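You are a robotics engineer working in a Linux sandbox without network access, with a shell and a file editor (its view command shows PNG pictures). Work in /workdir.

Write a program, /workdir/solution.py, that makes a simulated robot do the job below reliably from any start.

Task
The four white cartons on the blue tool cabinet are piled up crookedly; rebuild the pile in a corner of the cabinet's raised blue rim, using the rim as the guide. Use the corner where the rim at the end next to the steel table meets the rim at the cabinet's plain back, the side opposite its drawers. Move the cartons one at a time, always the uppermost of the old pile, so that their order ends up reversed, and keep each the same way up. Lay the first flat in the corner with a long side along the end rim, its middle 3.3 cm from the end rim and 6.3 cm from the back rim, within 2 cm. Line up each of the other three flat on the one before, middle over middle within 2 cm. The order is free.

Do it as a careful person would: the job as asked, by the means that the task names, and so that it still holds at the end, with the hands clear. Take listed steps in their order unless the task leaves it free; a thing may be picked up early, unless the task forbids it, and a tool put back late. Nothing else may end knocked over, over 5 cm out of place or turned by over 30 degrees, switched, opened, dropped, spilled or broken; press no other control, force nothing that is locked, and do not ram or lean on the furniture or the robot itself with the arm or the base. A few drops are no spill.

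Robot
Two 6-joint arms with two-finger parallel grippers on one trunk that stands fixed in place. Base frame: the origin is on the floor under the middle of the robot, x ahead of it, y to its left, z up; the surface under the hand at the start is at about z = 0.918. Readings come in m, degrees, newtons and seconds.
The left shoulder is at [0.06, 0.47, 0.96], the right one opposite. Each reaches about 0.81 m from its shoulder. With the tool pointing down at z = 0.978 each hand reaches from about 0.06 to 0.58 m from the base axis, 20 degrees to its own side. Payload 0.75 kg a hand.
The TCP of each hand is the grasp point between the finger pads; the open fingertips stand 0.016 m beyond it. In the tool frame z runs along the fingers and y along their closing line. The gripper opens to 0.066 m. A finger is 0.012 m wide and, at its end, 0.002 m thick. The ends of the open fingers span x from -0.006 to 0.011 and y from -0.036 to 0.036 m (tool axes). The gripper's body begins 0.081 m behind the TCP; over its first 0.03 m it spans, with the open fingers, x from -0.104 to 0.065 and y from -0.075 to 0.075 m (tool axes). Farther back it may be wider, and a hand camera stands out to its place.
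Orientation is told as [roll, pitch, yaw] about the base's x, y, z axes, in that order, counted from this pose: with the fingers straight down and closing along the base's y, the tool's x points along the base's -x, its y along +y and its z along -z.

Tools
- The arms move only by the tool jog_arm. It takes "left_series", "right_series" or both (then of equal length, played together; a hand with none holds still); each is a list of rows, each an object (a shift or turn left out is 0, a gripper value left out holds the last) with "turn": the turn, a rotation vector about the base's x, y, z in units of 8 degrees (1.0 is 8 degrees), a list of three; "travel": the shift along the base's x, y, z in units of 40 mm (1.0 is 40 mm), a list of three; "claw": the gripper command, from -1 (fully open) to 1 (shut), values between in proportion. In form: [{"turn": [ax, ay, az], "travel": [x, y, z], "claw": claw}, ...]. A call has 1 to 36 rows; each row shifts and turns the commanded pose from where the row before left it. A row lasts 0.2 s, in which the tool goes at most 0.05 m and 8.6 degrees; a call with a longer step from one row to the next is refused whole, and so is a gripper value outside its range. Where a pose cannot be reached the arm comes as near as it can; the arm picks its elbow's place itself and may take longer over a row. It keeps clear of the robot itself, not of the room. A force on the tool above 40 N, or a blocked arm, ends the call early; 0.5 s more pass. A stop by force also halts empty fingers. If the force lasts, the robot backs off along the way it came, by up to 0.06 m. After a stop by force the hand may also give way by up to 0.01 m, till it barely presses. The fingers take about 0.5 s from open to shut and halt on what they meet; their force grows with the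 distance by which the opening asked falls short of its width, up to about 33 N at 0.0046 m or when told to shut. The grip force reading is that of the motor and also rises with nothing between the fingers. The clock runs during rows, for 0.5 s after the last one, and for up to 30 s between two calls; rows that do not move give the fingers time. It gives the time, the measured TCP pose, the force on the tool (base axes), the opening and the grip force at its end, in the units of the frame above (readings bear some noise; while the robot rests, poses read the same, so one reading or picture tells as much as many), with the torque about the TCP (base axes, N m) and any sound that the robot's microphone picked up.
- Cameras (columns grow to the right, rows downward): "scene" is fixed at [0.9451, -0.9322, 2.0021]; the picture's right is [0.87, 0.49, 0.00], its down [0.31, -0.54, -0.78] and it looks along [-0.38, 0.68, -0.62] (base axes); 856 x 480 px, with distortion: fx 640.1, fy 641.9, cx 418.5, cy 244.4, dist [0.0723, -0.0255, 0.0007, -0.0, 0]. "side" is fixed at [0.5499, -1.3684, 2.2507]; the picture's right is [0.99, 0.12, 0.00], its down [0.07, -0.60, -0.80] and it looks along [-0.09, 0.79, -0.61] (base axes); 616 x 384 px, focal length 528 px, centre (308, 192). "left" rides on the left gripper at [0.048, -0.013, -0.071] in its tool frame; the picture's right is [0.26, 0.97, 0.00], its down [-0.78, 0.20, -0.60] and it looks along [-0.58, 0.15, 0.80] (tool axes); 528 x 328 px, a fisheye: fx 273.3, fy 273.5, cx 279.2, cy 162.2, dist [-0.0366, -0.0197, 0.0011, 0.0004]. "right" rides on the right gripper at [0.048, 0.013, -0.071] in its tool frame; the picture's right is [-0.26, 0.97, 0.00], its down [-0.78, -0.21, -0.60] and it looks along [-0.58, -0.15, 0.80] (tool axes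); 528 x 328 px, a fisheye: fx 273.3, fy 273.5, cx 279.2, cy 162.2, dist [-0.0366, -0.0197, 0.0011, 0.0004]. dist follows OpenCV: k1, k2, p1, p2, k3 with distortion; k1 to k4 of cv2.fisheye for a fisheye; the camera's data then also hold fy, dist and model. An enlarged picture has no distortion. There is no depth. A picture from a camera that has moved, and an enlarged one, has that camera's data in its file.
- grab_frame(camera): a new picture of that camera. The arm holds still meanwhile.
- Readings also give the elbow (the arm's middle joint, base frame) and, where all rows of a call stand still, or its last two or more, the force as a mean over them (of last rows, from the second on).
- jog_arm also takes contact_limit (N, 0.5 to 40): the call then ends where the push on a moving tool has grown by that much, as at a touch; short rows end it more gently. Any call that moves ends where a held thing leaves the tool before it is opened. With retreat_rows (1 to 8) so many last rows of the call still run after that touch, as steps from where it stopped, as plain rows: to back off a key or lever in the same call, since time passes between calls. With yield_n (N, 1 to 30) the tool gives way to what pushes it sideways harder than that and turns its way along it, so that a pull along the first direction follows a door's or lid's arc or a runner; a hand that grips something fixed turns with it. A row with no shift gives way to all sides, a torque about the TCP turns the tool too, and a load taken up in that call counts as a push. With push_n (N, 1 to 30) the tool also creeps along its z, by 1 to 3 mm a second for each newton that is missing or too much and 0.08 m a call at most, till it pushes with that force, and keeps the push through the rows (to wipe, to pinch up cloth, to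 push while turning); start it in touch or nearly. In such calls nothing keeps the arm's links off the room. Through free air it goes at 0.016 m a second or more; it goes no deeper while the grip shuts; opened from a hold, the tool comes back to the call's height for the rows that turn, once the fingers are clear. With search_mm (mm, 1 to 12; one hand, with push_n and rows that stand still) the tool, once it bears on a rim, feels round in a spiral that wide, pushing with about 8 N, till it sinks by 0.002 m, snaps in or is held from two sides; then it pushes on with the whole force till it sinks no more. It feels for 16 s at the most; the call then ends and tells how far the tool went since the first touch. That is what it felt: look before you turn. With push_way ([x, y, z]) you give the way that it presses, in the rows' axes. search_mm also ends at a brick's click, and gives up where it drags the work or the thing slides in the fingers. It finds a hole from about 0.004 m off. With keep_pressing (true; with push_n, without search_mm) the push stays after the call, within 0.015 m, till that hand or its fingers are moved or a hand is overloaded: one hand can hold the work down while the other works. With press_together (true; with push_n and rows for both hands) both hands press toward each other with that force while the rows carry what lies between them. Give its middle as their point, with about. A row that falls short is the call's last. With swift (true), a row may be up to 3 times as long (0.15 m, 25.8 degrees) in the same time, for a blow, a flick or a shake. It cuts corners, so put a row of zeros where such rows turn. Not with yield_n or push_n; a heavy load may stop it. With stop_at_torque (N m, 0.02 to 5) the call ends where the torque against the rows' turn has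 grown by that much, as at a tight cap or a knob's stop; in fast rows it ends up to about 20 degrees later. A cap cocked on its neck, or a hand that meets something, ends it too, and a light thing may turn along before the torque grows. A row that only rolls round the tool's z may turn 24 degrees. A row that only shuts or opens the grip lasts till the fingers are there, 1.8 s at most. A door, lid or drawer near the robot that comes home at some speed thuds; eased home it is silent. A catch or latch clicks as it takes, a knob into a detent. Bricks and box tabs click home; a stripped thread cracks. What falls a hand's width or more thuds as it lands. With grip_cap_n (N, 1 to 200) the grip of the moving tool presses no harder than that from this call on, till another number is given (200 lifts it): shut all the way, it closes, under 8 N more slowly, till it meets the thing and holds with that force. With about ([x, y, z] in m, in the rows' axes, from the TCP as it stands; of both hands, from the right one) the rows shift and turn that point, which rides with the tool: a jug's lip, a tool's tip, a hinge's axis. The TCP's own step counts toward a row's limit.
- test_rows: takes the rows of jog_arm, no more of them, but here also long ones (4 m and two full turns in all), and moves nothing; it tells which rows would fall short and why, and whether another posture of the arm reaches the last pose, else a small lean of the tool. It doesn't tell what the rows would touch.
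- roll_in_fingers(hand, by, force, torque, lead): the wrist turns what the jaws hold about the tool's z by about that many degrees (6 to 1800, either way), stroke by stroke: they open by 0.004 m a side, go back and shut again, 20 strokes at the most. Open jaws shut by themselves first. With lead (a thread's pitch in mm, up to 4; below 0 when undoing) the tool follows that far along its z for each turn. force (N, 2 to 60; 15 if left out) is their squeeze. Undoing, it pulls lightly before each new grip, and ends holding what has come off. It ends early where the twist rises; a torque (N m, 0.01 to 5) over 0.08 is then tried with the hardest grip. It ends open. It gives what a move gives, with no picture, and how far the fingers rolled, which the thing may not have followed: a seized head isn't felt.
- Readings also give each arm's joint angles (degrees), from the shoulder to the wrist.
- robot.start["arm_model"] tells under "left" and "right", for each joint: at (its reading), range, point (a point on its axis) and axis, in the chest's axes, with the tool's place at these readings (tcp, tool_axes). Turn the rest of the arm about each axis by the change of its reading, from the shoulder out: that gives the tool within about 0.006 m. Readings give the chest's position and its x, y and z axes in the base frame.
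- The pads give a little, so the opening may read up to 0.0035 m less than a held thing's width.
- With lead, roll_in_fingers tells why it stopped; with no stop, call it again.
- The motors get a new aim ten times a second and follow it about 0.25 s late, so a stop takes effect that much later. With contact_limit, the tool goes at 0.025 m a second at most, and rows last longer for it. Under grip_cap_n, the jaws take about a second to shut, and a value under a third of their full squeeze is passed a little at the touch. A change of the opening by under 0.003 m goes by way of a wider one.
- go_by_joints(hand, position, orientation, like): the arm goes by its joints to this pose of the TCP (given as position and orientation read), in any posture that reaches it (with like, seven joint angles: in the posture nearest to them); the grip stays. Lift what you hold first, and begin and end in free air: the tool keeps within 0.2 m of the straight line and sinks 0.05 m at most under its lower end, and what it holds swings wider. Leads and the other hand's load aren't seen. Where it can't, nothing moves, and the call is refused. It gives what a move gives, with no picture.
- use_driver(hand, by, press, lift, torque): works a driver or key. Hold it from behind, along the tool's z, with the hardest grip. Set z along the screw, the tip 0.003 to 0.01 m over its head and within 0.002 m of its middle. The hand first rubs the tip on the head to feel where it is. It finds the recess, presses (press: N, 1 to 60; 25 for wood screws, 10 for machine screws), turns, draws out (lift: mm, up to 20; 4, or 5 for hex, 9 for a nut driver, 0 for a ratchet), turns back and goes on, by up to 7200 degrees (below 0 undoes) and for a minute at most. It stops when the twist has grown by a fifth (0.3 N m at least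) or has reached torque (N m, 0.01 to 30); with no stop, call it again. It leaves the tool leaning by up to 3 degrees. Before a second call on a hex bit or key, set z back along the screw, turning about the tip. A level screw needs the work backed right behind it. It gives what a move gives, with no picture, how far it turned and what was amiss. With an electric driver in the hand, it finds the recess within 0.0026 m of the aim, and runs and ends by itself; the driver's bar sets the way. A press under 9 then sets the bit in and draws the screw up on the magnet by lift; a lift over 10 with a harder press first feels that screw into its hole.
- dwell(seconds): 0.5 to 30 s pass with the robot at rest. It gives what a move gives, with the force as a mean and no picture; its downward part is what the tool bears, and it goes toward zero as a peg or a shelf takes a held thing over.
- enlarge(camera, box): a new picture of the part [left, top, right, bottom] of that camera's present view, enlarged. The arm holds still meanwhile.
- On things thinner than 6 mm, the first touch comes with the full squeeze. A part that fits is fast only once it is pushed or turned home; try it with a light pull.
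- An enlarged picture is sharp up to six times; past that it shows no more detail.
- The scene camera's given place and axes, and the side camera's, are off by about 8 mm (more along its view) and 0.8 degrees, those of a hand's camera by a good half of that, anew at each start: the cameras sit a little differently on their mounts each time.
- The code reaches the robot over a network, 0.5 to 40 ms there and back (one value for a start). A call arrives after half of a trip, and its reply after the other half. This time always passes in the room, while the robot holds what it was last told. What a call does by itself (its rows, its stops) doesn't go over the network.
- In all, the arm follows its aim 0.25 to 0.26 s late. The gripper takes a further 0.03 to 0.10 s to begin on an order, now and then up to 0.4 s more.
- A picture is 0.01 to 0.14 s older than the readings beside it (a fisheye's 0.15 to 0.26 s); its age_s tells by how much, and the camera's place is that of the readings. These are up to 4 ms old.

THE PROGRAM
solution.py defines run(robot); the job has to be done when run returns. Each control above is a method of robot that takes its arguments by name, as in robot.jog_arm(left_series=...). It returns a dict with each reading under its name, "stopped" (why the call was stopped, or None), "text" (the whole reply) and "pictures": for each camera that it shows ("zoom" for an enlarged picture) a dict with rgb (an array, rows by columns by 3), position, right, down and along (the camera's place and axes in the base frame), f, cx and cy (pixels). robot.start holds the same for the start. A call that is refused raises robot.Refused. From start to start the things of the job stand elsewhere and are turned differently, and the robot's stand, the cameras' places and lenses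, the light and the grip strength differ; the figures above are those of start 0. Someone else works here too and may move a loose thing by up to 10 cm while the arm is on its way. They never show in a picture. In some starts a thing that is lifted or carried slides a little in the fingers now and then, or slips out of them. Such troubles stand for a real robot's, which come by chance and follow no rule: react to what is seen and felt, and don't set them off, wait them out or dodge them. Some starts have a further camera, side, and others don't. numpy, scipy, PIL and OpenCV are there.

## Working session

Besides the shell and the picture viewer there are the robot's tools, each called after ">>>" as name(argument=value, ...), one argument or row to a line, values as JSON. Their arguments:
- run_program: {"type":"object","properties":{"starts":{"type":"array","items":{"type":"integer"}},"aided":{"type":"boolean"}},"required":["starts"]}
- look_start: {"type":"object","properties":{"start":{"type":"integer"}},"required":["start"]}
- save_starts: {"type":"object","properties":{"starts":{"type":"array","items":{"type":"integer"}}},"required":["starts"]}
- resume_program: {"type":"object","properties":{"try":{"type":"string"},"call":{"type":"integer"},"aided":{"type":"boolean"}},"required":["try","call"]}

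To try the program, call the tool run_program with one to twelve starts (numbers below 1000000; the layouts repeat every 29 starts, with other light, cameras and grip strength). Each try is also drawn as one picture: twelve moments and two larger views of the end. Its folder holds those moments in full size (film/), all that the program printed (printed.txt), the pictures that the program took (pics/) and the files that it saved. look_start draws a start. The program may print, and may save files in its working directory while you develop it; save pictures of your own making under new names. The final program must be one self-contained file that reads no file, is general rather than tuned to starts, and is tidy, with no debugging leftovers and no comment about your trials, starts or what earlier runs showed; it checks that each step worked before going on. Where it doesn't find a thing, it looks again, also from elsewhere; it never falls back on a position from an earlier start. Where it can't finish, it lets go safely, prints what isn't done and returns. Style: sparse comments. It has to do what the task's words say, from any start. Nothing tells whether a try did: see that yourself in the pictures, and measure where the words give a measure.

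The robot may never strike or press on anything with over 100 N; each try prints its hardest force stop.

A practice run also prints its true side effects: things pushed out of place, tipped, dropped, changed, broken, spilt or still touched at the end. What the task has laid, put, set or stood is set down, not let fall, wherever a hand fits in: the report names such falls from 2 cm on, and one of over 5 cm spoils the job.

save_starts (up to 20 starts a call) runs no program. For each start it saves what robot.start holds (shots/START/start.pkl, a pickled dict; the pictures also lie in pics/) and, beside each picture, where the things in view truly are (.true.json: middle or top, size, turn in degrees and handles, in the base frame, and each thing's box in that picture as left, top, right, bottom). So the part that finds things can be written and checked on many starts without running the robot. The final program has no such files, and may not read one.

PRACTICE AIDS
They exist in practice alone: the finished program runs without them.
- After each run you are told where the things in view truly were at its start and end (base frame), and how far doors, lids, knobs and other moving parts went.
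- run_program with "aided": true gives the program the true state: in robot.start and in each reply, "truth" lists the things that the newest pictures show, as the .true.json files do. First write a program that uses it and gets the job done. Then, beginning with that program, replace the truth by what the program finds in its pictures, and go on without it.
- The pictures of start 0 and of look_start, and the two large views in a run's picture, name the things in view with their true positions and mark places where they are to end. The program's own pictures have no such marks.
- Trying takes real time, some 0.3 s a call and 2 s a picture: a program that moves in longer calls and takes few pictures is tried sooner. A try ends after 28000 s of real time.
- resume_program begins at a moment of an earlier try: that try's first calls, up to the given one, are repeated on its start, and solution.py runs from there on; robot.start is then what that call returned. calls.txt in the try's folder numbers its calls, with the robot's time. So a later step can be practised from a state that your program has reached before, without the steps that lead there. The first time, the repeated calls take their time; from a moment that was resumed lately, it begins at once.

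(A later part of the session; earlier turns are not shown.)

View /workdir/view/a.png

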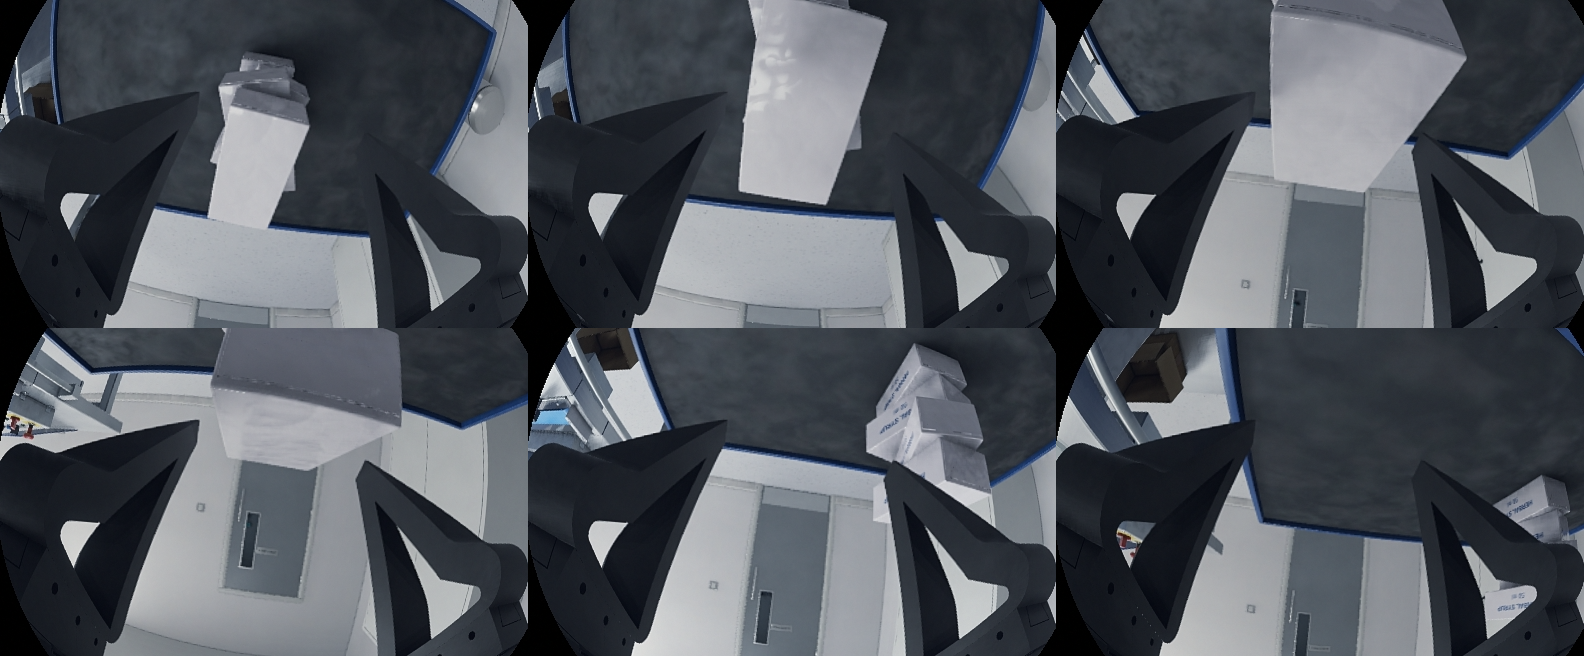

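View /workdir/view/b.png

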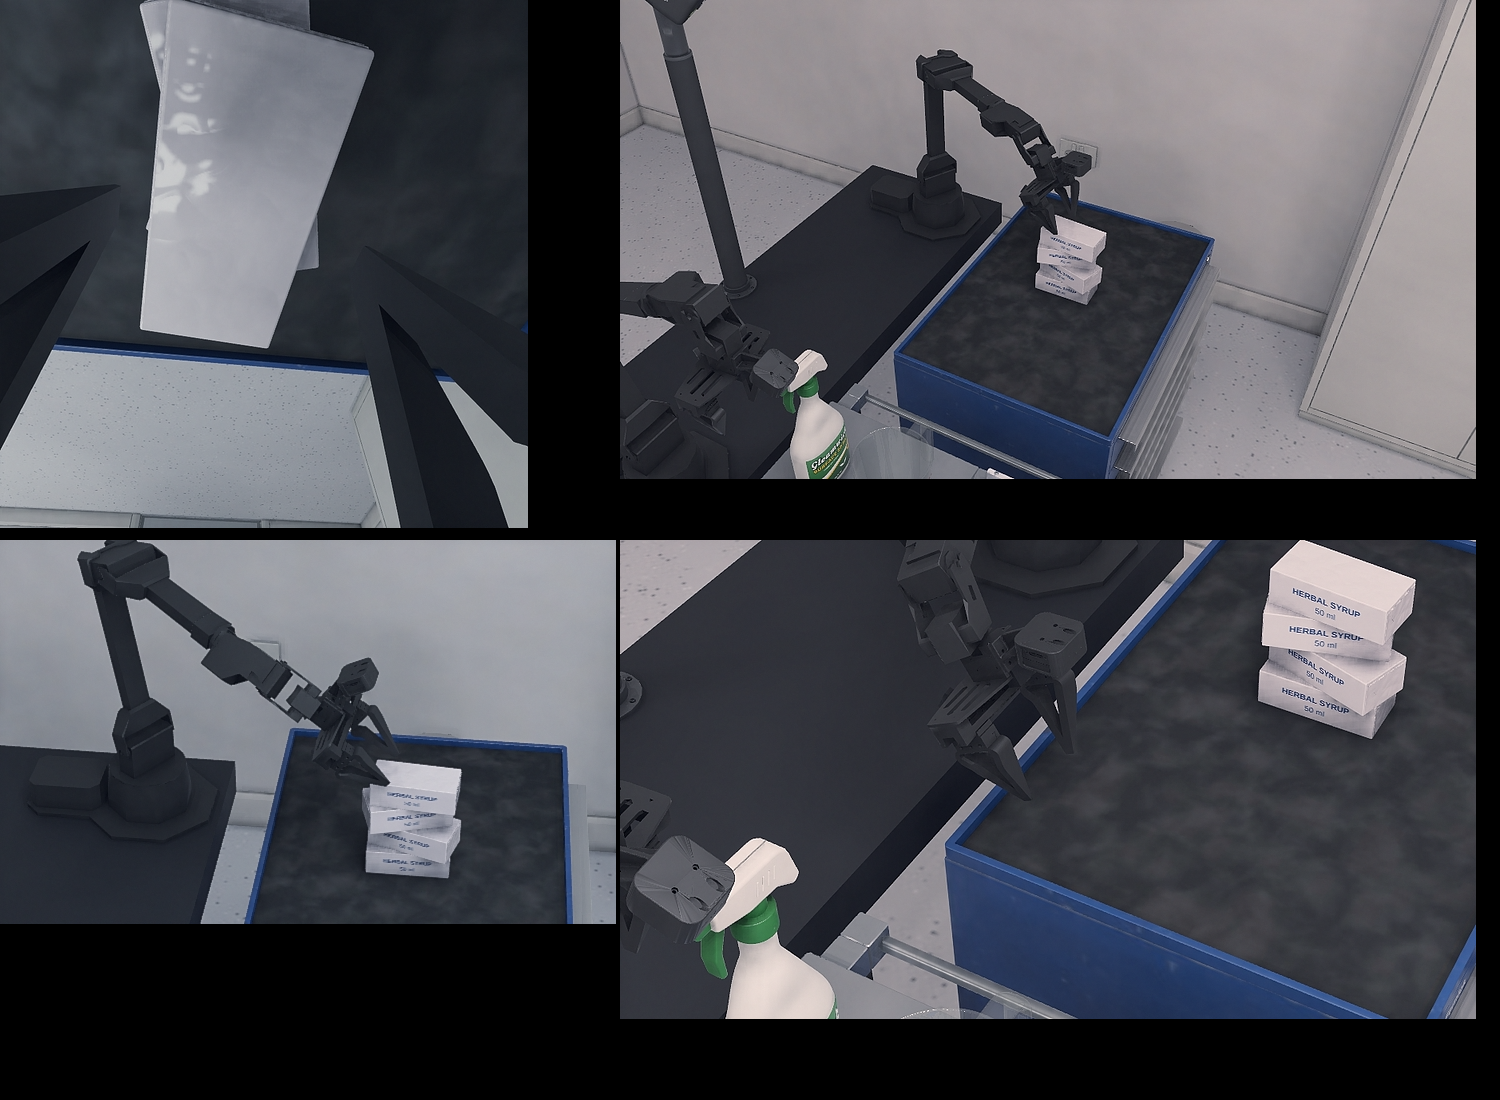

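```bash
cd /workdir; cat > solution.py <<'E'
import numpy as np, pickle, time
from scipy.spatial.transform import Rotation as Rot
R0=np.diag([-1.,1,-1])
def ori(rpy): return Rot.from_euler('xyz',rpy,degrees=True).as_matrix()@R0
LOG=[]
def run(robot):
    S={'last':robot.start}
    last=robot.start
    cmd={h:(np.array(last[h+'_position']),ori(last[h+'_orientation'])) for h in('left','right')}
    def rows(h,p,R,claw=None,step=0.035,still=0):
        p0,Ra=cmd[h]
        rv=Rot.from_matrix(R@Ra.T).as_rotvec(degrees=True)
        n=int(max(1,np.ceil(np.linalg.norm(p-p0)/step),np.ceil(np.linalg.norm(rv)/7)))
        r=[{'travel':list((p-p0)/n/0.04),'turn':list(rv/n/8)} for _ in range(n)]+[{} for _ in range(still)]
        if claw is not None: r[0]['claw']=claw
        return r
    def go(h,p,rpy,**k):
        p=np.array(p,float);R=ori(rpy)
        r=robot.jog_arm(**{h+'_series':rows(h,p,R,**k)})
        cmd[h]=(p,R)
        if r['stopped']: cmd[h]=(np.array(r[h+'_position']),ori(r[h+'_orientation'])); print(r['text'][:300])
        w=p-0.2*R[:,2]-[0.06,0.47 if h=='left' else -0.47,0.96]
        print(h,p.round(3),rpy,'reach %.3f'%np.linalg.norm(w),'err',((np.array(r[h+'_position'])-p)*1000).round(1),r[h+'_orientation'],'F',r[h+'_contact_force'],'J4',r[h+'_joint angles'][3],r[h+'_finger_gap'],r['stopped'])
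        S['last']=r
        return r
    def pic(c):
        r=robot.grab_frame(camera=c); LOG.append((c,r['pictures'][c],S['last'],r.get('truth')))
    def zoom(c,box):
        r=robot.enlarge(camera=c,box=box); LOG.append((c+'z',r['pictures']['zoom'],S['last'],r.get('truth')))
    pic('scene'); pic('side')
    go('right',[0.25,-0.2,1.2],[0,0,0])
    go('left',[0.35,0.3,1.15],[0,0,0]); pic('left')
    for c in (-0.5,0,0.5,1,-1):
        go('left',[0.35,0.3,1.15],[0,0,0],claw=c,still=3); pic('left')
    go('left',[0.35,0.3,1.15],[0,-50,0]); pic('left')
    for c in (-0.5,0,0.5,1,-1):
        go('left',[0.35,0.3,1.15],[0,-50,0],claw=c,still=3); pic('left')
    go('left',[0.45,0.15,1.10],[0,-60,-5]); pic('left')
    for x,y in((0.50,0.08),(0.52,0.04),(0.53,0.03),(0.54,0.03),(0.55,0.03),(0.555,0.025),(0.555,0.02)):
        go('left',[x,y,1.095],[0,-60,-5]); 
    pic('left')
    go('left',[0.555,0.02,1.085],[0,-60,-5]); go('left',[0.555,0.02,1.095],[0,-60,-5])
    go('left',[0.54,0.03,1.095],[0,-60,-5])
    go('left',[0.35,0.3,1.15],[0,0,0]); pic('left')
    go('right',[0.3,-0.17,1.1],[0,0,0]); pic('right')
    go('right',[0.3,-0.17,0.97],[0,0,0]); pic('right'); zoom('right',[150,0,450,200])
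    go('right',[0.343,-0.167,0.95],[0,-20,0]); pic('right')
    go('right',[0.45,-0.05,0.95],[0,-45,0]); pic('right')
    for x in (0.48,0.50,0.51,0.52,0.53):
        go('right',[x,-0.01,0.95],[0,-45,0]); 
    pic('right')
    go('right',[0.40,-0.1,1.10],[0,-10,0]); pic('right')
    pickle.dump(LOG,open('log.pkl','wb'))
E
```

```text
(no output)
```

>>> run_program(
  starts=[26],
  aided=true,
)

```text
start 26: the program ran to its end; ended at 46 s after 59 calls; force stops 0; side effects: none; picture: runs/004_start26/film.png
truly, at the start (base frame, m): white carton middle [0.613, -0.01, 1.03], turned -95.0 degrees; tool cabinet top top [0.5, 0.13, 0.89], turned 90.0 degrees; white carton middle [0.603, -0.005, 0.99], turned -74.0 degrees; white carton middle [0.614, -0.01, 0.95], turned -108.0 degrees; white carton middle [0.608, -0.01, 0.91], turned -90.0 degrees
truly, at the end (base frame, m): white carton middle [0.613, -0.01, 1.03], turned -95.0 degrees; tool cabinet top top [0.5, 0.13, 0.89], turned 90.0 degrees; white carton middle [0.603, -0.005, 0.99], turned -74.0 degrees; white carton middle [0.614, -0.01, 0.95], turned -108.0 degrees; white carton middle [0.608, -0.01, 0.91], turned -90.0 degrees; top tool cabinet drawer middle [0.596, 0.13, 0.808], slid to 0.0 (shut 0.0, open 0.375); spray cleaner middle [0.34, -0.52, 1.053], turned 90.0 degrees; drain jug middle [0.49, -0.51, 0.99], turned 90.0 degrees
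truly, parts that move: spray cleaner trigger turns from 0 (shut) to 20 (open) degrees: -0 at the start, -0 to -0 on the way, -0 at the end; top tool cabinet drawer slides from 0 (shut) to 375 (open) mm: 0 at the start, 0 to 0 on the way, 0 at the end; second tool cabinet drawer slides from 0 (shut) to 375 (open) mm: 0 at the start, 0 to 0 on the way, 0 at the end; third tool cabinet drawer slides from 0 (shut) to 375 (open) mm: 0 at the start, 0 to 0 on the way, 0 at the end; fourth tool cabinet drawer slides from 0 (shut) to 375 (open) mm: 0 at the start, 0 to 0 on the way, 0 at the end
 60.2 0.0661 None
left [0.53  0.03  1.095] [0, -60, -5] reach 0.569 err [-4.1  2.  -2.7] [0.4, -59.9, -6.3] F [-14.8, 20.8, -8.6] J4 54.4 0.0661 None
left [0.54  0.03  1.095] [0, -60, -5] reach 0.575 err [-4.4  1.6 -2.6] [0.3, -59.8, -6.3] F [-16.5, 22.0, -8.1] J4 51.6 0.0661 None
left [0.55  0.03  1.095] [0, -60, -5] reach 0.580 err [-4.1  1.4 -2.9] [0.4, -59.8, -6.3] F [-16.8, 23.0, -8.9] J4 48.4 0.0661 None
left [0.555 0.025 1.095] [0, -60, -5] reach 0.587 err [-4.4  1.8 -3.5] [0.3, -59.8, -6.3] F [-17.6, 23.2, -8.2] J4 44.8 0.0661 None
left [0.555 0.02  1.095] [0, -60, -5] reach 0.590 err [-1.6  4.2 -3. ] [0.3, -59.8, -6.0] F [-17.2, 25.4, -8.8] J4 41.9 0.0661 None
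left [0.555 0.02  1.085] [0, -60, -5] reach 0.586 err [-1.2  3.3 -2. ] [0.0, -59.7, -5.5] F [5.2, -8.1, 6.5] J4 43.3 0.0661 None
left [0.555 0.02  1.095] [0, -60, -5] reach 0.590 err [-2.   3.5 -4.5] [0.5, -59.8, -6.1] F [-16.8, 25.1, -8.6] J4 42.0 0.0661 None
left [0.54  0.03  1.095] [0, -60, -5] reach 0.575 err [  2.5  -0.8 -25.9] [3.1, -58.2, -8.1] F [18.4, -24.7, 5.5] J4 49.9 0.0661 None
left [0.35 0.3  1.15] [0, 0, 0] reach 0.515 err [ 5.8 -3.  -3.6] [-0.3, 0.3, -0.1] F [14.1, -8.9, 9.1] J4 74.3 0.0661 None
right [ 0.3  -0.17  1.1 ] [0, 0, 0] reach 0.513 err [-4.5 -4.5 10.1] [0.7, -0.7, 0.2] F [0.1, 1.9, 6.8] J4 75.7 0.0661 None
right [ 0.3  -0.17  0.97] [0, 0, 0] reach 0.438 err [-2.6 -5.9  9.5] [0.7, -0.7, 0.2] F [0.3, 1.3, 6.5] J4 99.7 0.0661 None
right [ 0.343 -0.167  0.95 ] [0, -20, 0] reach 0.412 err [-1.7 -6.   7.4] [0.7, -19.8, -0.3] F [1.0, 1.3, 6.6] J4 106.4 0.0661 None
right [ 0.45 -0.05  0.95] [0, -45, 0] reach 0.505 err [ -4.6 -11.6   0.7] [-0.2, -44.5, 0.5] F [-7.9, -15.4, 0.5] J4 81.8 0.0661 None
right [ 0.48 -0.01  0.95] [0, -45, 0] reach 0.554 err [-5.8 -7.   0.1] [0.1, -45.1, 0.8] F [-10.9, -19.2, -1.7] J4 64.0 0.0661 None
right [ 0.5  -0.01  0.95] [0, -45, 0] reach 0.564 err [-6.3 -4.5 -1.1] [0.2, -45.1, 0.7] F [-14.1, -20.9, -2.5] J4 58.7 0.0661 None
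right [ 0.51 -0.01  0.95] [0, -45, 0] reach 0.569 err [-5.5 -4.1 -1.5] [0.2, -45.1, 0.8] F [-15.4, -23.0, -1.9] J4 55.8 0.0661 None
right [ 0.52 -0.01  0.95] [0, -45, 0] reach 0.575 err [-5.6 -4.2 -1.8] [0.1, -45.1, 0.8] F [-15.5, -23.4, -2.3] J4 53.1 0.0661 None
right [ 0.53 -0.01  0.95] [0, -45, 0] reach 0.580 err [-5.7 -3.6 -1.7] [0.1, -45.0, 0.8] F [-16.5, -24.3, -2.1] J4 49.7 0.0661 None
right [ 0.4 -0.1  1.1] [0, -10, 0] reach 0.586 err [ -2.8   4.4 -20.6] [-1.3, -8.9, 0.4] F [-1.9, -1.5, -9.0] J4 44.0 0.0661 None
```

```bash
cd /workdir; cut -c1-170 runs/004_start26/printed.txt | head -19; mkdir -p dev; cat > dev/kin.py <<'E'
import numpy as np
from scipy.spatial.transform import Rotation as Rot
R0=np.diag([-1.,1,-1])
def ori(rpy): return Rot.from_euler('xyz',rpy,degrees=True).as_matrix()@R0
L1,L2,L3,A0=np.hypot(.3,.06),.3,.2,np.degrees(np.arctan2(.06,.3))
def ik(h,p,R):
    s=np.array([.06,.47 if h=='left' else -.47,.96])
    w=p-L3*R[:,2]-s
    az=np.arctan2(w[1],w[0]); d=np.linalg.norm(w)
    e=np.arccos(np.clip((d*d-L1*L1-L2*L2)/(2*L1*L2),-1,1))
    up=np.arctan2(np.hypot(w[0],w[1]),w[2])-np.arctan2(L2*np.sin(e),L1+L2*np.cos(e))
    F=Rot.from_euler('ZY',[az,up+e]).as_matrix()
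    M=F.T@R@np.diag([-1,-1,1])
    a,b,c=Rot.from_matrix(M).as_euler('ZYZ',degrees=True)
    sg=-1 if h=='left' else 1
    return np.array([sg*np.degrees(az),np.degrees(up)-A0,np.degrees(e)+A0,sg*a,b,sg*c])
E
python3 -c "
import sys;sys.path.insert(0,'dev')
from kin import *
import pickle
L=pickle.load(open('runs/004_start26/log.pkl','rb'))
for c,p,r,t in L:
    h='right' if 'right' in c else 'left'
    q=np.delete(r[h+'_joint angles'],2)
    print(c,q,(ik(h,np.array(r[h+'_position']),ori(r[h+'_orientation']))-q).round(1), r[h+'_finger_gap'])
"
```

```text
right [ 0.25 -0.2   1.2 ] [0, 0, 0] reach 0.550 err [ 0.1  6.5 -3.4] [-0.6, 0.3, 0.2] F [9.4, 14.6, 16.0] J4 60.0 0.0661 None
left [0.35 0.3  1.15] [0, 0, 0] reach 0.515 err [ 4.  -4.2 -0.2] [0.2, 0.9, 0.0] F [14.5, -8.2, 12.4] J4 72.9 0.0662 None
left [0.35 0.3  1.15] [0, 0, 0] reach 0.515 err [ 4.2 -3.2 -0.9] [0.1, 1.0, 0.1] F [12.1, -8.0, 8.4] J4 73.1 0.05 None
left [0.35 0.3  1.15] [0, 0, 0] reach 0.515 err [ 4.5 -2.4 -0.9] [0.1, 1.0, 0.1] F [10.9, -7.9, 9.7] J4 73.2 0.0326 None
left [0.35 0.3  1.15] [0, 0, 0] reach 0.515 err [ 4.3 -2.5 -0.9] [0.0, 1.0, 0.1] F [13.6, -7.3, 9.4] J4 73.2 0.0158 None
left [0.35 0.3  1.15] [0, 0, 0] reach 0.515 err [ 4.1 -2.5 -0.9] [-0.1, 1.0, 0.1] F [9.7, -5.5, 5.7] J4 73.3 0.0001 None
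left [0.35 0.3  1.15] [0, 0, 0] reach 0.515 err [ 4.1 -2.3 -0.6] [0.0, 0.9, 0.1] F [3.0, -2.2, -2.3] J4 73.2 0.0661 None
left [0.35 0.3  1.15] [0, -50, 0] reach 0.386 err [0.  1.2 0.4] [-0.1, -49.0, -0.5] F [7.8, -8.6, 8.2] J4 111.5 0.0661 None
left [0.35 0.3  1.15] [0, -50, 0] reach 0.386 err [0.6 1.2 1.4] [0.4, -49.7, -0.9] F [7.9, -7.3, 7.1] J4 111.7 0.0499 None
left [0.35 0.3  1.15] [0, -50, 0] reach 0.386 err [0.2 1.1 1. ] [0.4, -49.6, -1.0] F [5.9, -5.6, 5.1] J4 111.8 0.0327 None
left [0.35 0.3  1.15] [0, -50, 0] reach 0.386 err [0.2 1.3 1. ] [0.5, -49.7, -1.1] F [6.5, -5.4, 3.1] J4 111.8 0.017 None
left [0.35 0.3  1.15] [0, -50, 0] reach 0.386 err [-0.5  0.9  0.7] [0.6, -49.5, -1.2] F [5.7, -4.7, 3.3] J4 111.9 0.0002 None
left [0.35 0.3  1.15] [0, -50, 0] reach 0.386 err [-0.4  0.9  0.7] [0.4, -49.6, -1.1] F [5.7, -6.1, 4.3] J4 111.9 0.0661 None
left [0.45 0.15 1.1 ] [0, -60, -5] reach 0.445 err [-2.2  7.5  0.5] [0.5, -59.5, -5.8] F [-7.6, 11.9, -3.8] J4 98.1 0.0661 None
left [0.5   0.08  1.095] [0, -60, -5] reach 0.517 err [-3.9  3.5 -1.4] [0.2, -59.9, -5.9] F [-8.9, 15.9, -5.8] J4 76.3 0.0661 None
left [0.52  0.04  1.095] [0, -60, -5] reach 0.557 err [-1.7  3.6 -2. ] [0.3, -59.9, -6.1] F [-12.4, 19.9, -7.3] J4 60.2 0.0661 None
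left [0.53  0.03  1.095] [0, -60, -5] reach 0.569 err [-4.1  2.  -2.7] [0.4, -59.9, -6.3] F [-14.8, 20.8, -8.6] J4 54.4 0.0661 None
left [0.54  0.03  1.095] [0, -60, -5] reach 0.575 err [-4.4  1.6 -2.6] [0.3, -59.8, -6.3] F [-16.5, 22.0, -8.1] J4 51.6 0.0661 None
left [0.55  0.03  1.095] [0, -60, -5] reach 0.580 err [-4.1  1.4 -2.9] [0.4, -59.8, -6.3] F [-16.8, 23.0, -8.9] J4 48.4 0.0661 None
scene [ 60.1  25.1  29.9   0.  125.5  60. ] [-0.0e+00 -0.0e+00 -1.0e-01 -0.0e+00  0.0e+00 -1.8e+02] 0.0662
side [ 60.1  25.1  29.9   0.  125.5  60. ] [-0.0e+00 -0.0e+00 -1.0e-01 -0.0e+00  0.0e+00 -1.8e+02] 0.0662
left [ 30.5  -0.2  72.9   0.3 108.2  30.6] [-0.0e+00 -1.0e-01  0.0e+00 -0.0e+00  0.0e+00 -1.8e+02] 0.0662
left [ 30.2  -0.3  73.1   0.4 108.1  30.4] [ 0.000e+00 -1.000e-01  1.000e-01  0.000e+00  0.000e+00 -1.799e+02] 0.05
left [ 30.1  -0.3  73.2   0.5 108.1  30.3] [ 0.0e+00 -1.0e-01  0.0e+00 -1.0e-01  0.0e+00 -1.8e+02] 0.0326
left [ 30.1  -0.4  73.2   0.6 108.   30.3] [-0.0e+00 -1.0e-01  1.0e-01 -1.0e-01  0.0e+00 -1.8e+02] 0.0158
left [ 30.1  -0.4  73.3   0.6 108.   30.3] [-1.0e-01 -1.0e-01  1.0e-01  0.0e+00 -0.0e+00 -1.8e+02] 0.0001
left [ 30.1  -0.5  73.2   0.6 108.   30.3] [-0.0e+00 -1.0e-01  2.0e-01 -1.0e-01 -0.0e+00 -1.8e+02] 0.0661
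left [ 50.2 -26.6 111.5 -39.4  64.6  57.1] [ 0.000e+00 -1.000e-01  1.000e-01 -1.000e-01  0.000e+00 -1.799e+02] 0.0661
left [ 50.6 -26.7 111.7 -40.5  64.5  57.6] [-0.0e+00 -1.0e-01  1.0e-01  0.0e+00 -0.0e+00 -1.8e+02] 0.0499
left [ 50.6 -26.7 111.8 -40.3  64.5  57.5] [-0.0e+00 -1.0e-01  1.0e-01 -0.0e+00 -0.0e+00 -1.8e+02] 0.0327
left [ 50.6 -26.7 111.8 -40.4  64.5  57.5] [-0.000e+00 -2.000e-01  2.000e-01 -1.000e-01 -1.000e-01 -1.799e+02] 0.017
left [ 50.6 -26.8 111.9 -40.2  64.5  57.3] [ 1.000e-01 -0.000e+00 -0.000e+00 -2.000e-01  2.000e-01 -1.798e+02] 0.0002
left [ 50.6 -26.8 111.9 -40.3  64.4  57.5] [ 1.000e-01 -1.000e-01  1.000e-01 -1.000e-01  0.000e+00 -1.799e+02] 0.0661
left [ 53.9   2.5  98.1 -58.6  49.2  76.6] [ 0.000e+00 -1.000e-01  1.000e-01 -1.000e-01  1.000e-01 -1.799e+02] 0.0661
left [ 53.1  40.2  41.9 -47.8  59.4  57.8] [   0.    -0.2    0.2    0.    -0.  -179.9] 0.0661
left [ 30.1  -0.8  74.3   0.4 106.7  30.1] [-0.0e+00 -1.0e-01 -0.0e+00  0.0e+00 -0.0e+00 -1.8e+02] 0.0661
right [51.5  3.8 75.7 -0.1 99.5 51.3] [ 0.0e+00 -1.0e-01  1.0e-01 -0.0e+00  0.0e+00 -1.8e+02] 0.0661
right [51.1  4.7 99.7 -0.1 74.6 50.9] [ 0.000e+00 -1.000e-01  1.000e-01 -0.000e+00 -0.000e+00 -1.799e+02] 0.0661
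rightz [51.1  4.7 99.7 -0.1 74.6 50.9] [ 0.000e+00 -1.000e-01  1.000e-01 -0.000e+00 -0.000e+00 -1.799e+02] 0.0661
right [ 54.1   4.8 106.4 -18.5  57.8  62.7] [-0.0e+00 -1.0e-01  1.0e-01  0.0e+00 -0.0e+00 -1.8e+02] 0.0661
right [ 59.   28.2  81.8 -47.6  54.1  82. ] [-0.000e+00 -1.000e-01  2.000e-01 -1.000e-01  0.000e+00 -1.798e+02] 0.0661
right [ 54.6  46.7  49.7 -40.9  60.3  67.1] [-0.000e+00 -2.000e-01  1.000e-01 -0.000e+00  1.000e-01 -1.799e+02] 0.0661
right [ 51.   29.5  44.   -7.8 101.7  48.8] [ 0.0e+00 -2.0e-01  2.0e-01 -1.0e-01 -0.0e+00 -1.8e+02] 0.0661
```

```bash
cd /workdir; python3 -c "
import cv2,numpy as np,pickle
L=pickle.load(open('runs/004_start26/log.pkl','rb'))
ims=[L[i][1]['rgb'][:,:,::-1] for i in (2,7,8,11,14,15,17,18,20,21,22,23)]
cv2.imwrite('view/a.png',np.vstack([np.hstack(ims[i:i+3]) for i in (0,3,6,9)]))
im=cv2.imread('runs/003_start0/pics/028_zoom.png')[230:400,300:520]
a=cv2.resize(im,None,fx=3,fy=3,interpolation=cv2.INTER_CUBIC)
b=L[19][1]['rgb'][:,:,::-1]
c=np.zeros((528,660+528,3),np.uint8); c[:510,:660]=a; c[:b.shape[0],660:]=b
cv2.imwrite('view/b.png',c)
"
```

```text
(no output)
```

View /workdir/view/a.png

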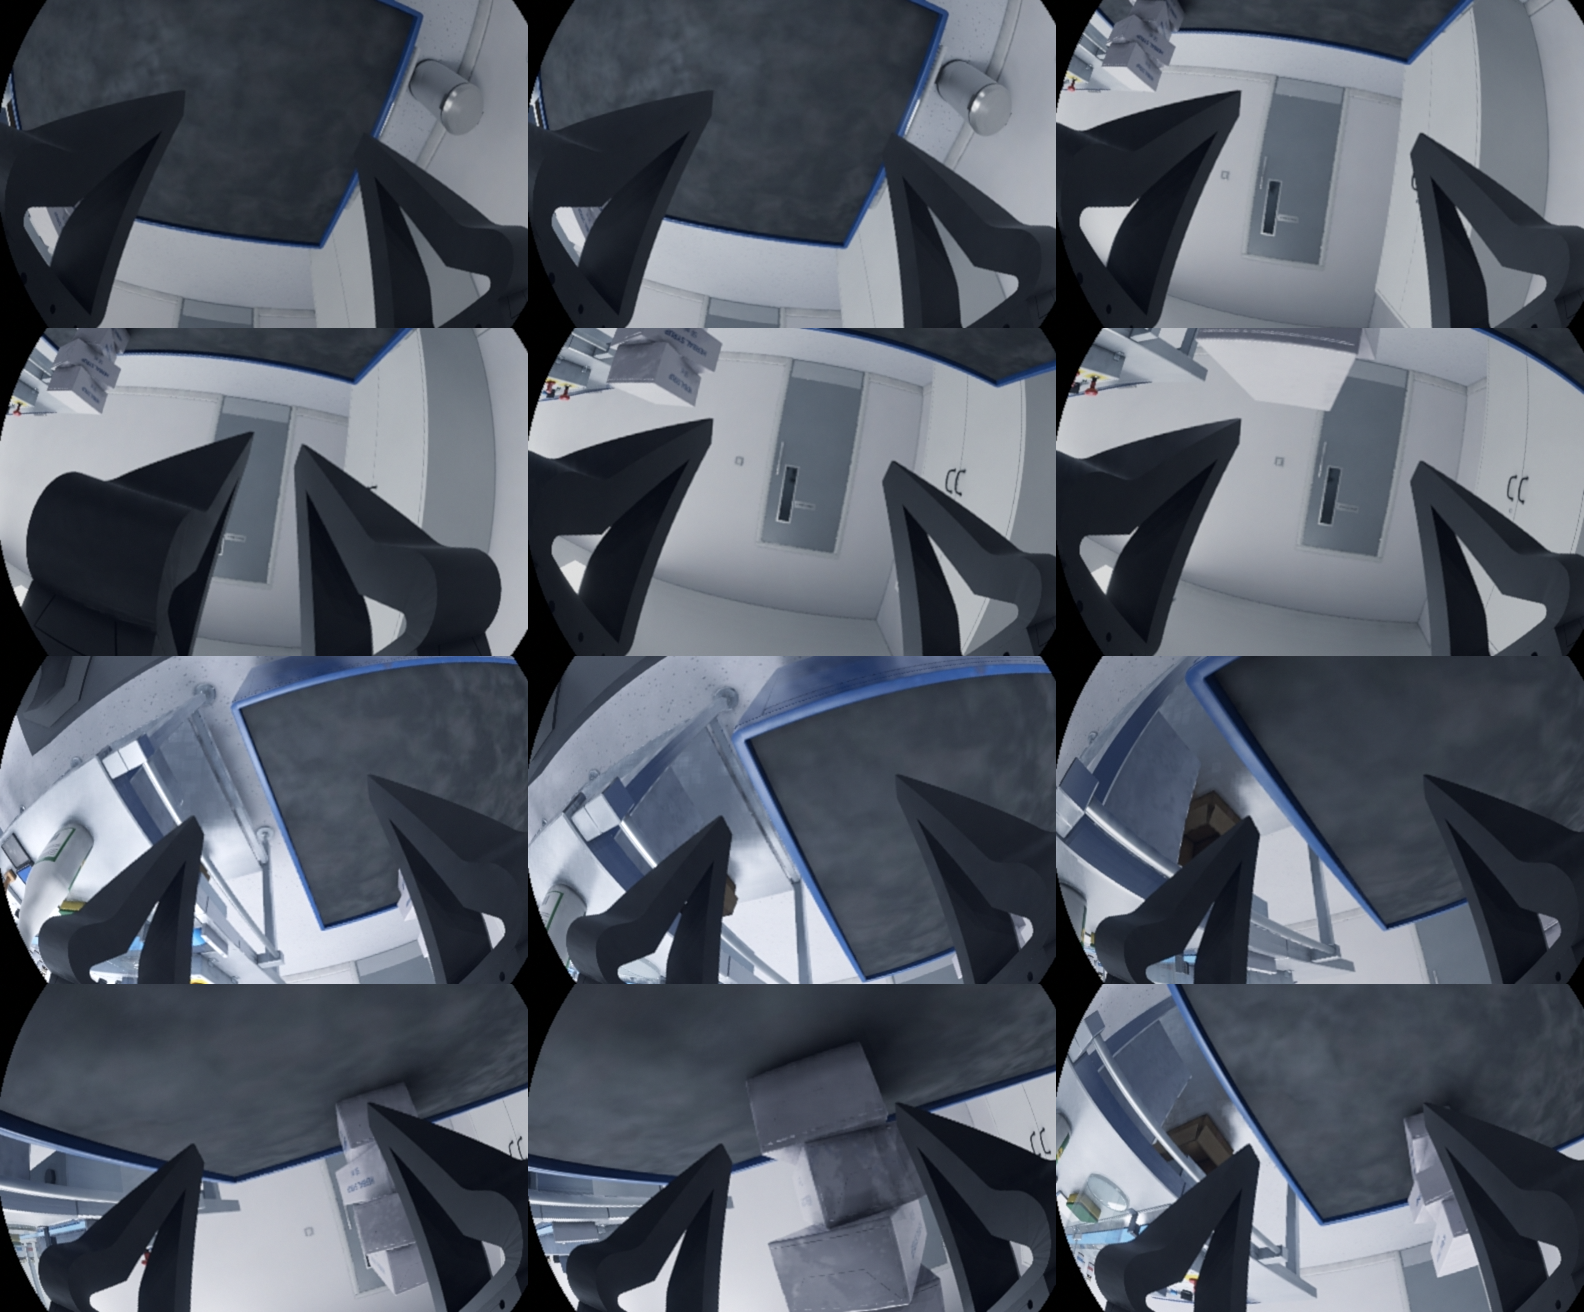

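View /workdir/view/b.png

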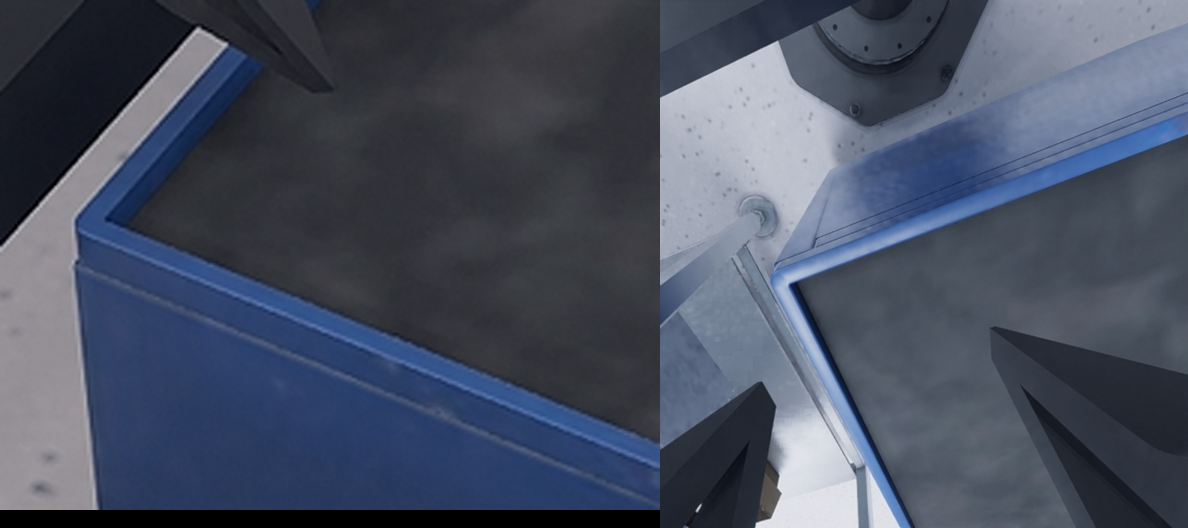

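```bash
cd /workdir; cat > /tmp/s.py <<'E'
import pickle, json, numpy as np
def minp(h,c,yaw,off,lim=0.59):
    s=np.array([.06,.47*h,.96]); u=np.array([np.cos(yaw),np.sin(yaw),0])
    for th in range(0,91,1):
        t=np.radians(th)
        w=np.array(c)+[0,0,.02]-off*u-0.2*(np.sin(t)*u-[0,0,np.cos(t)])-s
        if np.linalg.norm(w)<=lim: return th
    return 99
for s in range(29):
    t=json.load(open(f'shots/{s}/pics/000_scene.true.json'))['things']
    cab=([x for x in t if 'cabinet' in x['name']] or [{'top':[.5,.28,.89]}])[0]['top']
    c=sorted([x for x in t if 'carton' in x['name']],key=lambda x:-x['centre'][2])
    g=[cab[0]-.157,cab[1]-.297]
    o=''
    for off in (0.0,0.03):
      for h in (1,-1):
        o+=' '+'LR'[h<0]+' '+' '.join('%2d'%minp(h,x['centre'],np.radians(x['yaw']+90),off) for x in c)+' >'+' '.join('%2d'%minp(h,g+[.91+.04*k],0,off) for k in (0,3))+' |'
      o+='|'
    print('%2d'%s,'pile %.2f %5.2f'%tuple(c[3]['centre'][:2]),'goal %.2f %5.2f'%tuple(g),o.replace('99','--'))
E
python3 /tmp/s.py
```

```text
 0 pile 0.49  0.30 goal 0.34 -0.02  L  0  0  0  0 > 0 26 | R -- -- -- -- > 0 11 || L  0  0  0  0 > 0 21 | R -- -- -- -- > 0  3 ||
 1 pile 0.54  0.16 goal 0.39 -0.07  L 19 13  8  2 >39 62 | R -- -- -- -- > 0  4 || L 11  5  0  0 >32 56 | R -- -- -- -- > 0  0 ||
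 2 pile 0.49  0.09 goal 0.44 -0.07  L 22 18  9  5 >52 73 | R -- 65 -- -- > 0 17 || L 15 11  1  0 >44 66 | R -- 55 -- -- > 0 10 ||
 3 pile 0.49 -0.12 goal 0.34 -0.12  L -- -- 73 -- >-- -- | R 18  7  6  0 > 0  0 || L -- -- 59 -- >78 -- | R 11  0  0  0 > 0  0 ||
 4 pile 0.59  0.18 goal 0.44 -0.17  L 27 24 17 13 >-- -- | R -- -- -- -- > 0  0 || L 20 17  8  4 >-- -- | R -- -- -- -- > 0  0 ||
 5 pile 0.49 -0.04 goal 0.34 -0.07  L 63 -- 41 52 >27 53 | R 39 23 37 17 > 0  0 || L 55 -- 33 43 >20 49 | R 33 15 31  9 > 0  0 ||
 6 pile 0.39  0.09 goal 0.39 -0.07  L  0  0  0  0 >39 62 | R -- 46 -- 56 > 0  4 || L  0  0  0  0 >32 56 | R -- 38 -- 48 > 0  0 ||
 7 pile 0.59  0.19 goal 0.34  0.03  L 27 24 16 13 > 0  4 | R -- -- -- -- > 8 34 || L 20 16  8  4 > 0  0 | R -- -- -- -- > 0 29 ||
 8 pile 0.39  0.04 goal 0.34 -0.12  L 13  1  0  0 >-- -- | R 54 28 90 23 > 0  0 || L  5  0  0  0 >78 -- | R 50 20 -- 15 > 0  0 ||
 9 pile 0.54  0.06 goal 0.39 -0.07  L 40 46 26 26 >39 62 | R -- 63 -- -- > 0  4 || L 33 40 18 18 >32 56 | R -- 53 -- 73 > 0  0 ||
10 pile 0.49 -0.00 goal 0.34 -0.12  L 46 65 29 32 >-- -- | R 56 33 74 31 > 0  0 || L 39 60 21 24 >78 -- | R 50 26 68 23 > 0  0 ||
11 pile 0.49  0.06 goal 0.34 -0.02  L 29 29 15 12 > 0 26 | R -- 52 -- 64 > 0 11 || L 21 22  7  3 > 0 21 | R -- 44 -- 53 > 0  3 ||
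12 pile 0.60  0.19 goal 0.34  0.03  L 29 26 18 14 > 0  4 | R -- -- -- -- > 8 34 || L 21 19 10  6 > 0  0 | R -- -- -- -- > 0 29 ||
13 pile 0.49  0.12 goal 0.34 -0.07  L 14  6  2  0 >27 53 | R -- -- -- -- > 0  0 || L  7  0  0  0 >20 49 | R -- 72 -- -- > 0  0 ||
14 pile 0.49  0.33 goal 0.34 -0.02  L  0  0  0  0 > 0 26 | R -- -- -- -- > 0 11 || L  0  0  0  0 > 0 21 | R -- -- -- -- > 0  3 ||
15 pile 0.56  0.29 goal 0.34  0.13  L  8  0  0  0 > 0  0 | R -- -- -- -- >-- -- || L  0  0  0  0 > 0  0 | R -- -- -- -- >-- -- ||
16 pile 0.54  0.05 goal 0.39 -0.07  L 43 53 29 29 >39 62 | R -- 58 -- 77 > 0  4 || L 36 47 20 21 >32 56 | R -- 49 -- 60 > 0  0 ||
17 pile 0.49  0.09 goal 0.34  0.03  L 22 18  9  5 > 0  4 | R -- 63 -- -- > 8 34 || L 15 11  1  0 > 0  0 | R -- 53 -- -- > 0 29 ||
18 pile 0.52 -0.01 goal 0.34 -0.17  L 57 -- 38 45 >-- -- | R 61 37 -- 37 > 0  0 || L 49 -- 30 36 >-- -- | R 54 30 78 28 > 0  0 ||
19 pile 0.41  0.04 goal 0.34 -0.12  L 17  8  2  0 >-- -- | R 58 30 -- 27 > 0  0 || L  9  0  0  0 >78 -- | R 53 23 -- 20 > 0  0 ||
20 pile 0.49 -0.05 goal 0.34 -0.07  L 65 -- 42 54 >27 53 | R 38 22 35 16 > 0  0 || L 57 -- 34 45 >20 49 | R 32 14 29  8 > 0  0 ||
21 pile 0.54  0.14 goal 0.34 -0.02  L 22 18 11  6 > 0 26 | R -- -- -- -- > 0 11 || L 15 10  2  0 > 0 21 | R -- -- -- -- > 0  3 ||
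22 pile 0.49  0.10 goal 0.34 -0.02  L 20 15  7  2 > 0 26 | R -- 68 -- -- > 0 11 || L 13  7  0  0 > 0 21 | R -- 58 -- -- > 0  3 ||
23 pile 0.59  0.14 goal 0.34 -0.02  L 35 36 23 21 > 0 26 | R -- -- -- -- > 0 11 || L 28 29 15 13 > 0 21 | R -- -- -- -- > 0  3 ||
24 pile 0.49  0.18 goal 0.34 -0.07  L  4  0  0  0 >27 53 | R -- -- -- -- > 0  0 || L  0  0  0  0 >20 49 | R -- -- -- -- > 0  0 ||
25 pile 0.49  0.12 goal 0.34 -0.12  L 14  6  2  0 >-- -- | R -- -- -- -- > 0  0 || L  7  0  0  0 >78 -- | R -- 72 -- -- > 0  0 ||
26 pile 0.61 -0.01 goal 0.34 -0.17  L 89 -- 59 -- >-- -- | R -- 57 -- 66 > 0  0 || L 72 -- 49 65 >-- -- | R 85 47 -- 54 > 0  0 ||
27 pile 0.54  0.00 goal 0.39 -0.12  L 57 -- 39 45 >-- -- | R 72 44 -- 45 > 0  0 || L 50 86 31 37 >-- -- | R 63 35 -- 37 > 0  0 ||
28 pile 0.49  0.08 goal 0.34 -0.12  L 24 21 11  7 >-- -- | R -- 59 -- -- > 0  0 || L 17 14  3  0 >78 -- | R -- 50 -- 70 > 0  0 ||
```

```bash
cd /workdir; python3 -c "
import cv2,numpy as np,pickle
L=pickle.load(open('runs/004_start26/log.pkl','rb'))
ims=[]
for i in (8,10):
    im=L[i][1]['rgb'][:,:,::-1]
    im=(255*(im/255.)**0.55).astype(np.uint8)[70:]
    im=cv2.resize(im,None,fx=2.5,fy=2.5,interpolation=cv2.INTER_CUBIC)
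    for x in range(0,528,50): cv2.putText(im,str(x),(int(x*2.5),12),0,0.45,(0,0,255),1); cv2.line(im,(int(x*2.5),0),(int(x*2.5),20),(0,0,255))
    for y in range(100,328,50): cv2.putText(im,str(y),(0,int((y-70)*2.5)),0,0.45,(0,0,255),1); cv2.line(im,(0,int((y-70)*2.5)),(40,int((y-70)*2.5)),(0,0,255))
    ims.append(im)
cv2.imwrite('view/a.png',np.vstack(ims))
from dev.kin import *
for i in (2,8,14,17,20):
    c,p,r,t=L[i]; R=ori(r[c+'_orientation']); print(c,(R.T@(p['position']-r[c+'_position'])).round(4),(R.T@np.array([p['right'],p['down'],p['along']]).T).T.round(3).tolist())
"
```

```text
left [ 0.0478 -0.0127 -0.0705] [[0.257, 0.966, 0.001], [-0.775, 0.207, -0.597], [-0.577, 0.153, 0.802]]
left [ 0.0482 -0.0132 -0.0704] [[0.256, 0.967, -0.0], [-0.775, 0.205, -0.597], [-0.577, 0.153, 0.802]]
left [ 0.0477 -0.0134 -0.0701] [[0.256, 0.967, 0.001], [-0.775, 0.206, -0.598], [-0.578, 0.153, 0.802]]
right [ 0.0484  0.0131 -0.0711] [[-0.256, 0.967, 0.0], [-0.776, -0.206, -0.597], [-0.577, -0.153, 0.802]]
right [ 0.0482  0.0131 -0.0715] [[-0.255, 0.967, -0.0], [-0.775, -0.205, -0.598], [-0.579, -0.152, 0.801]]
```

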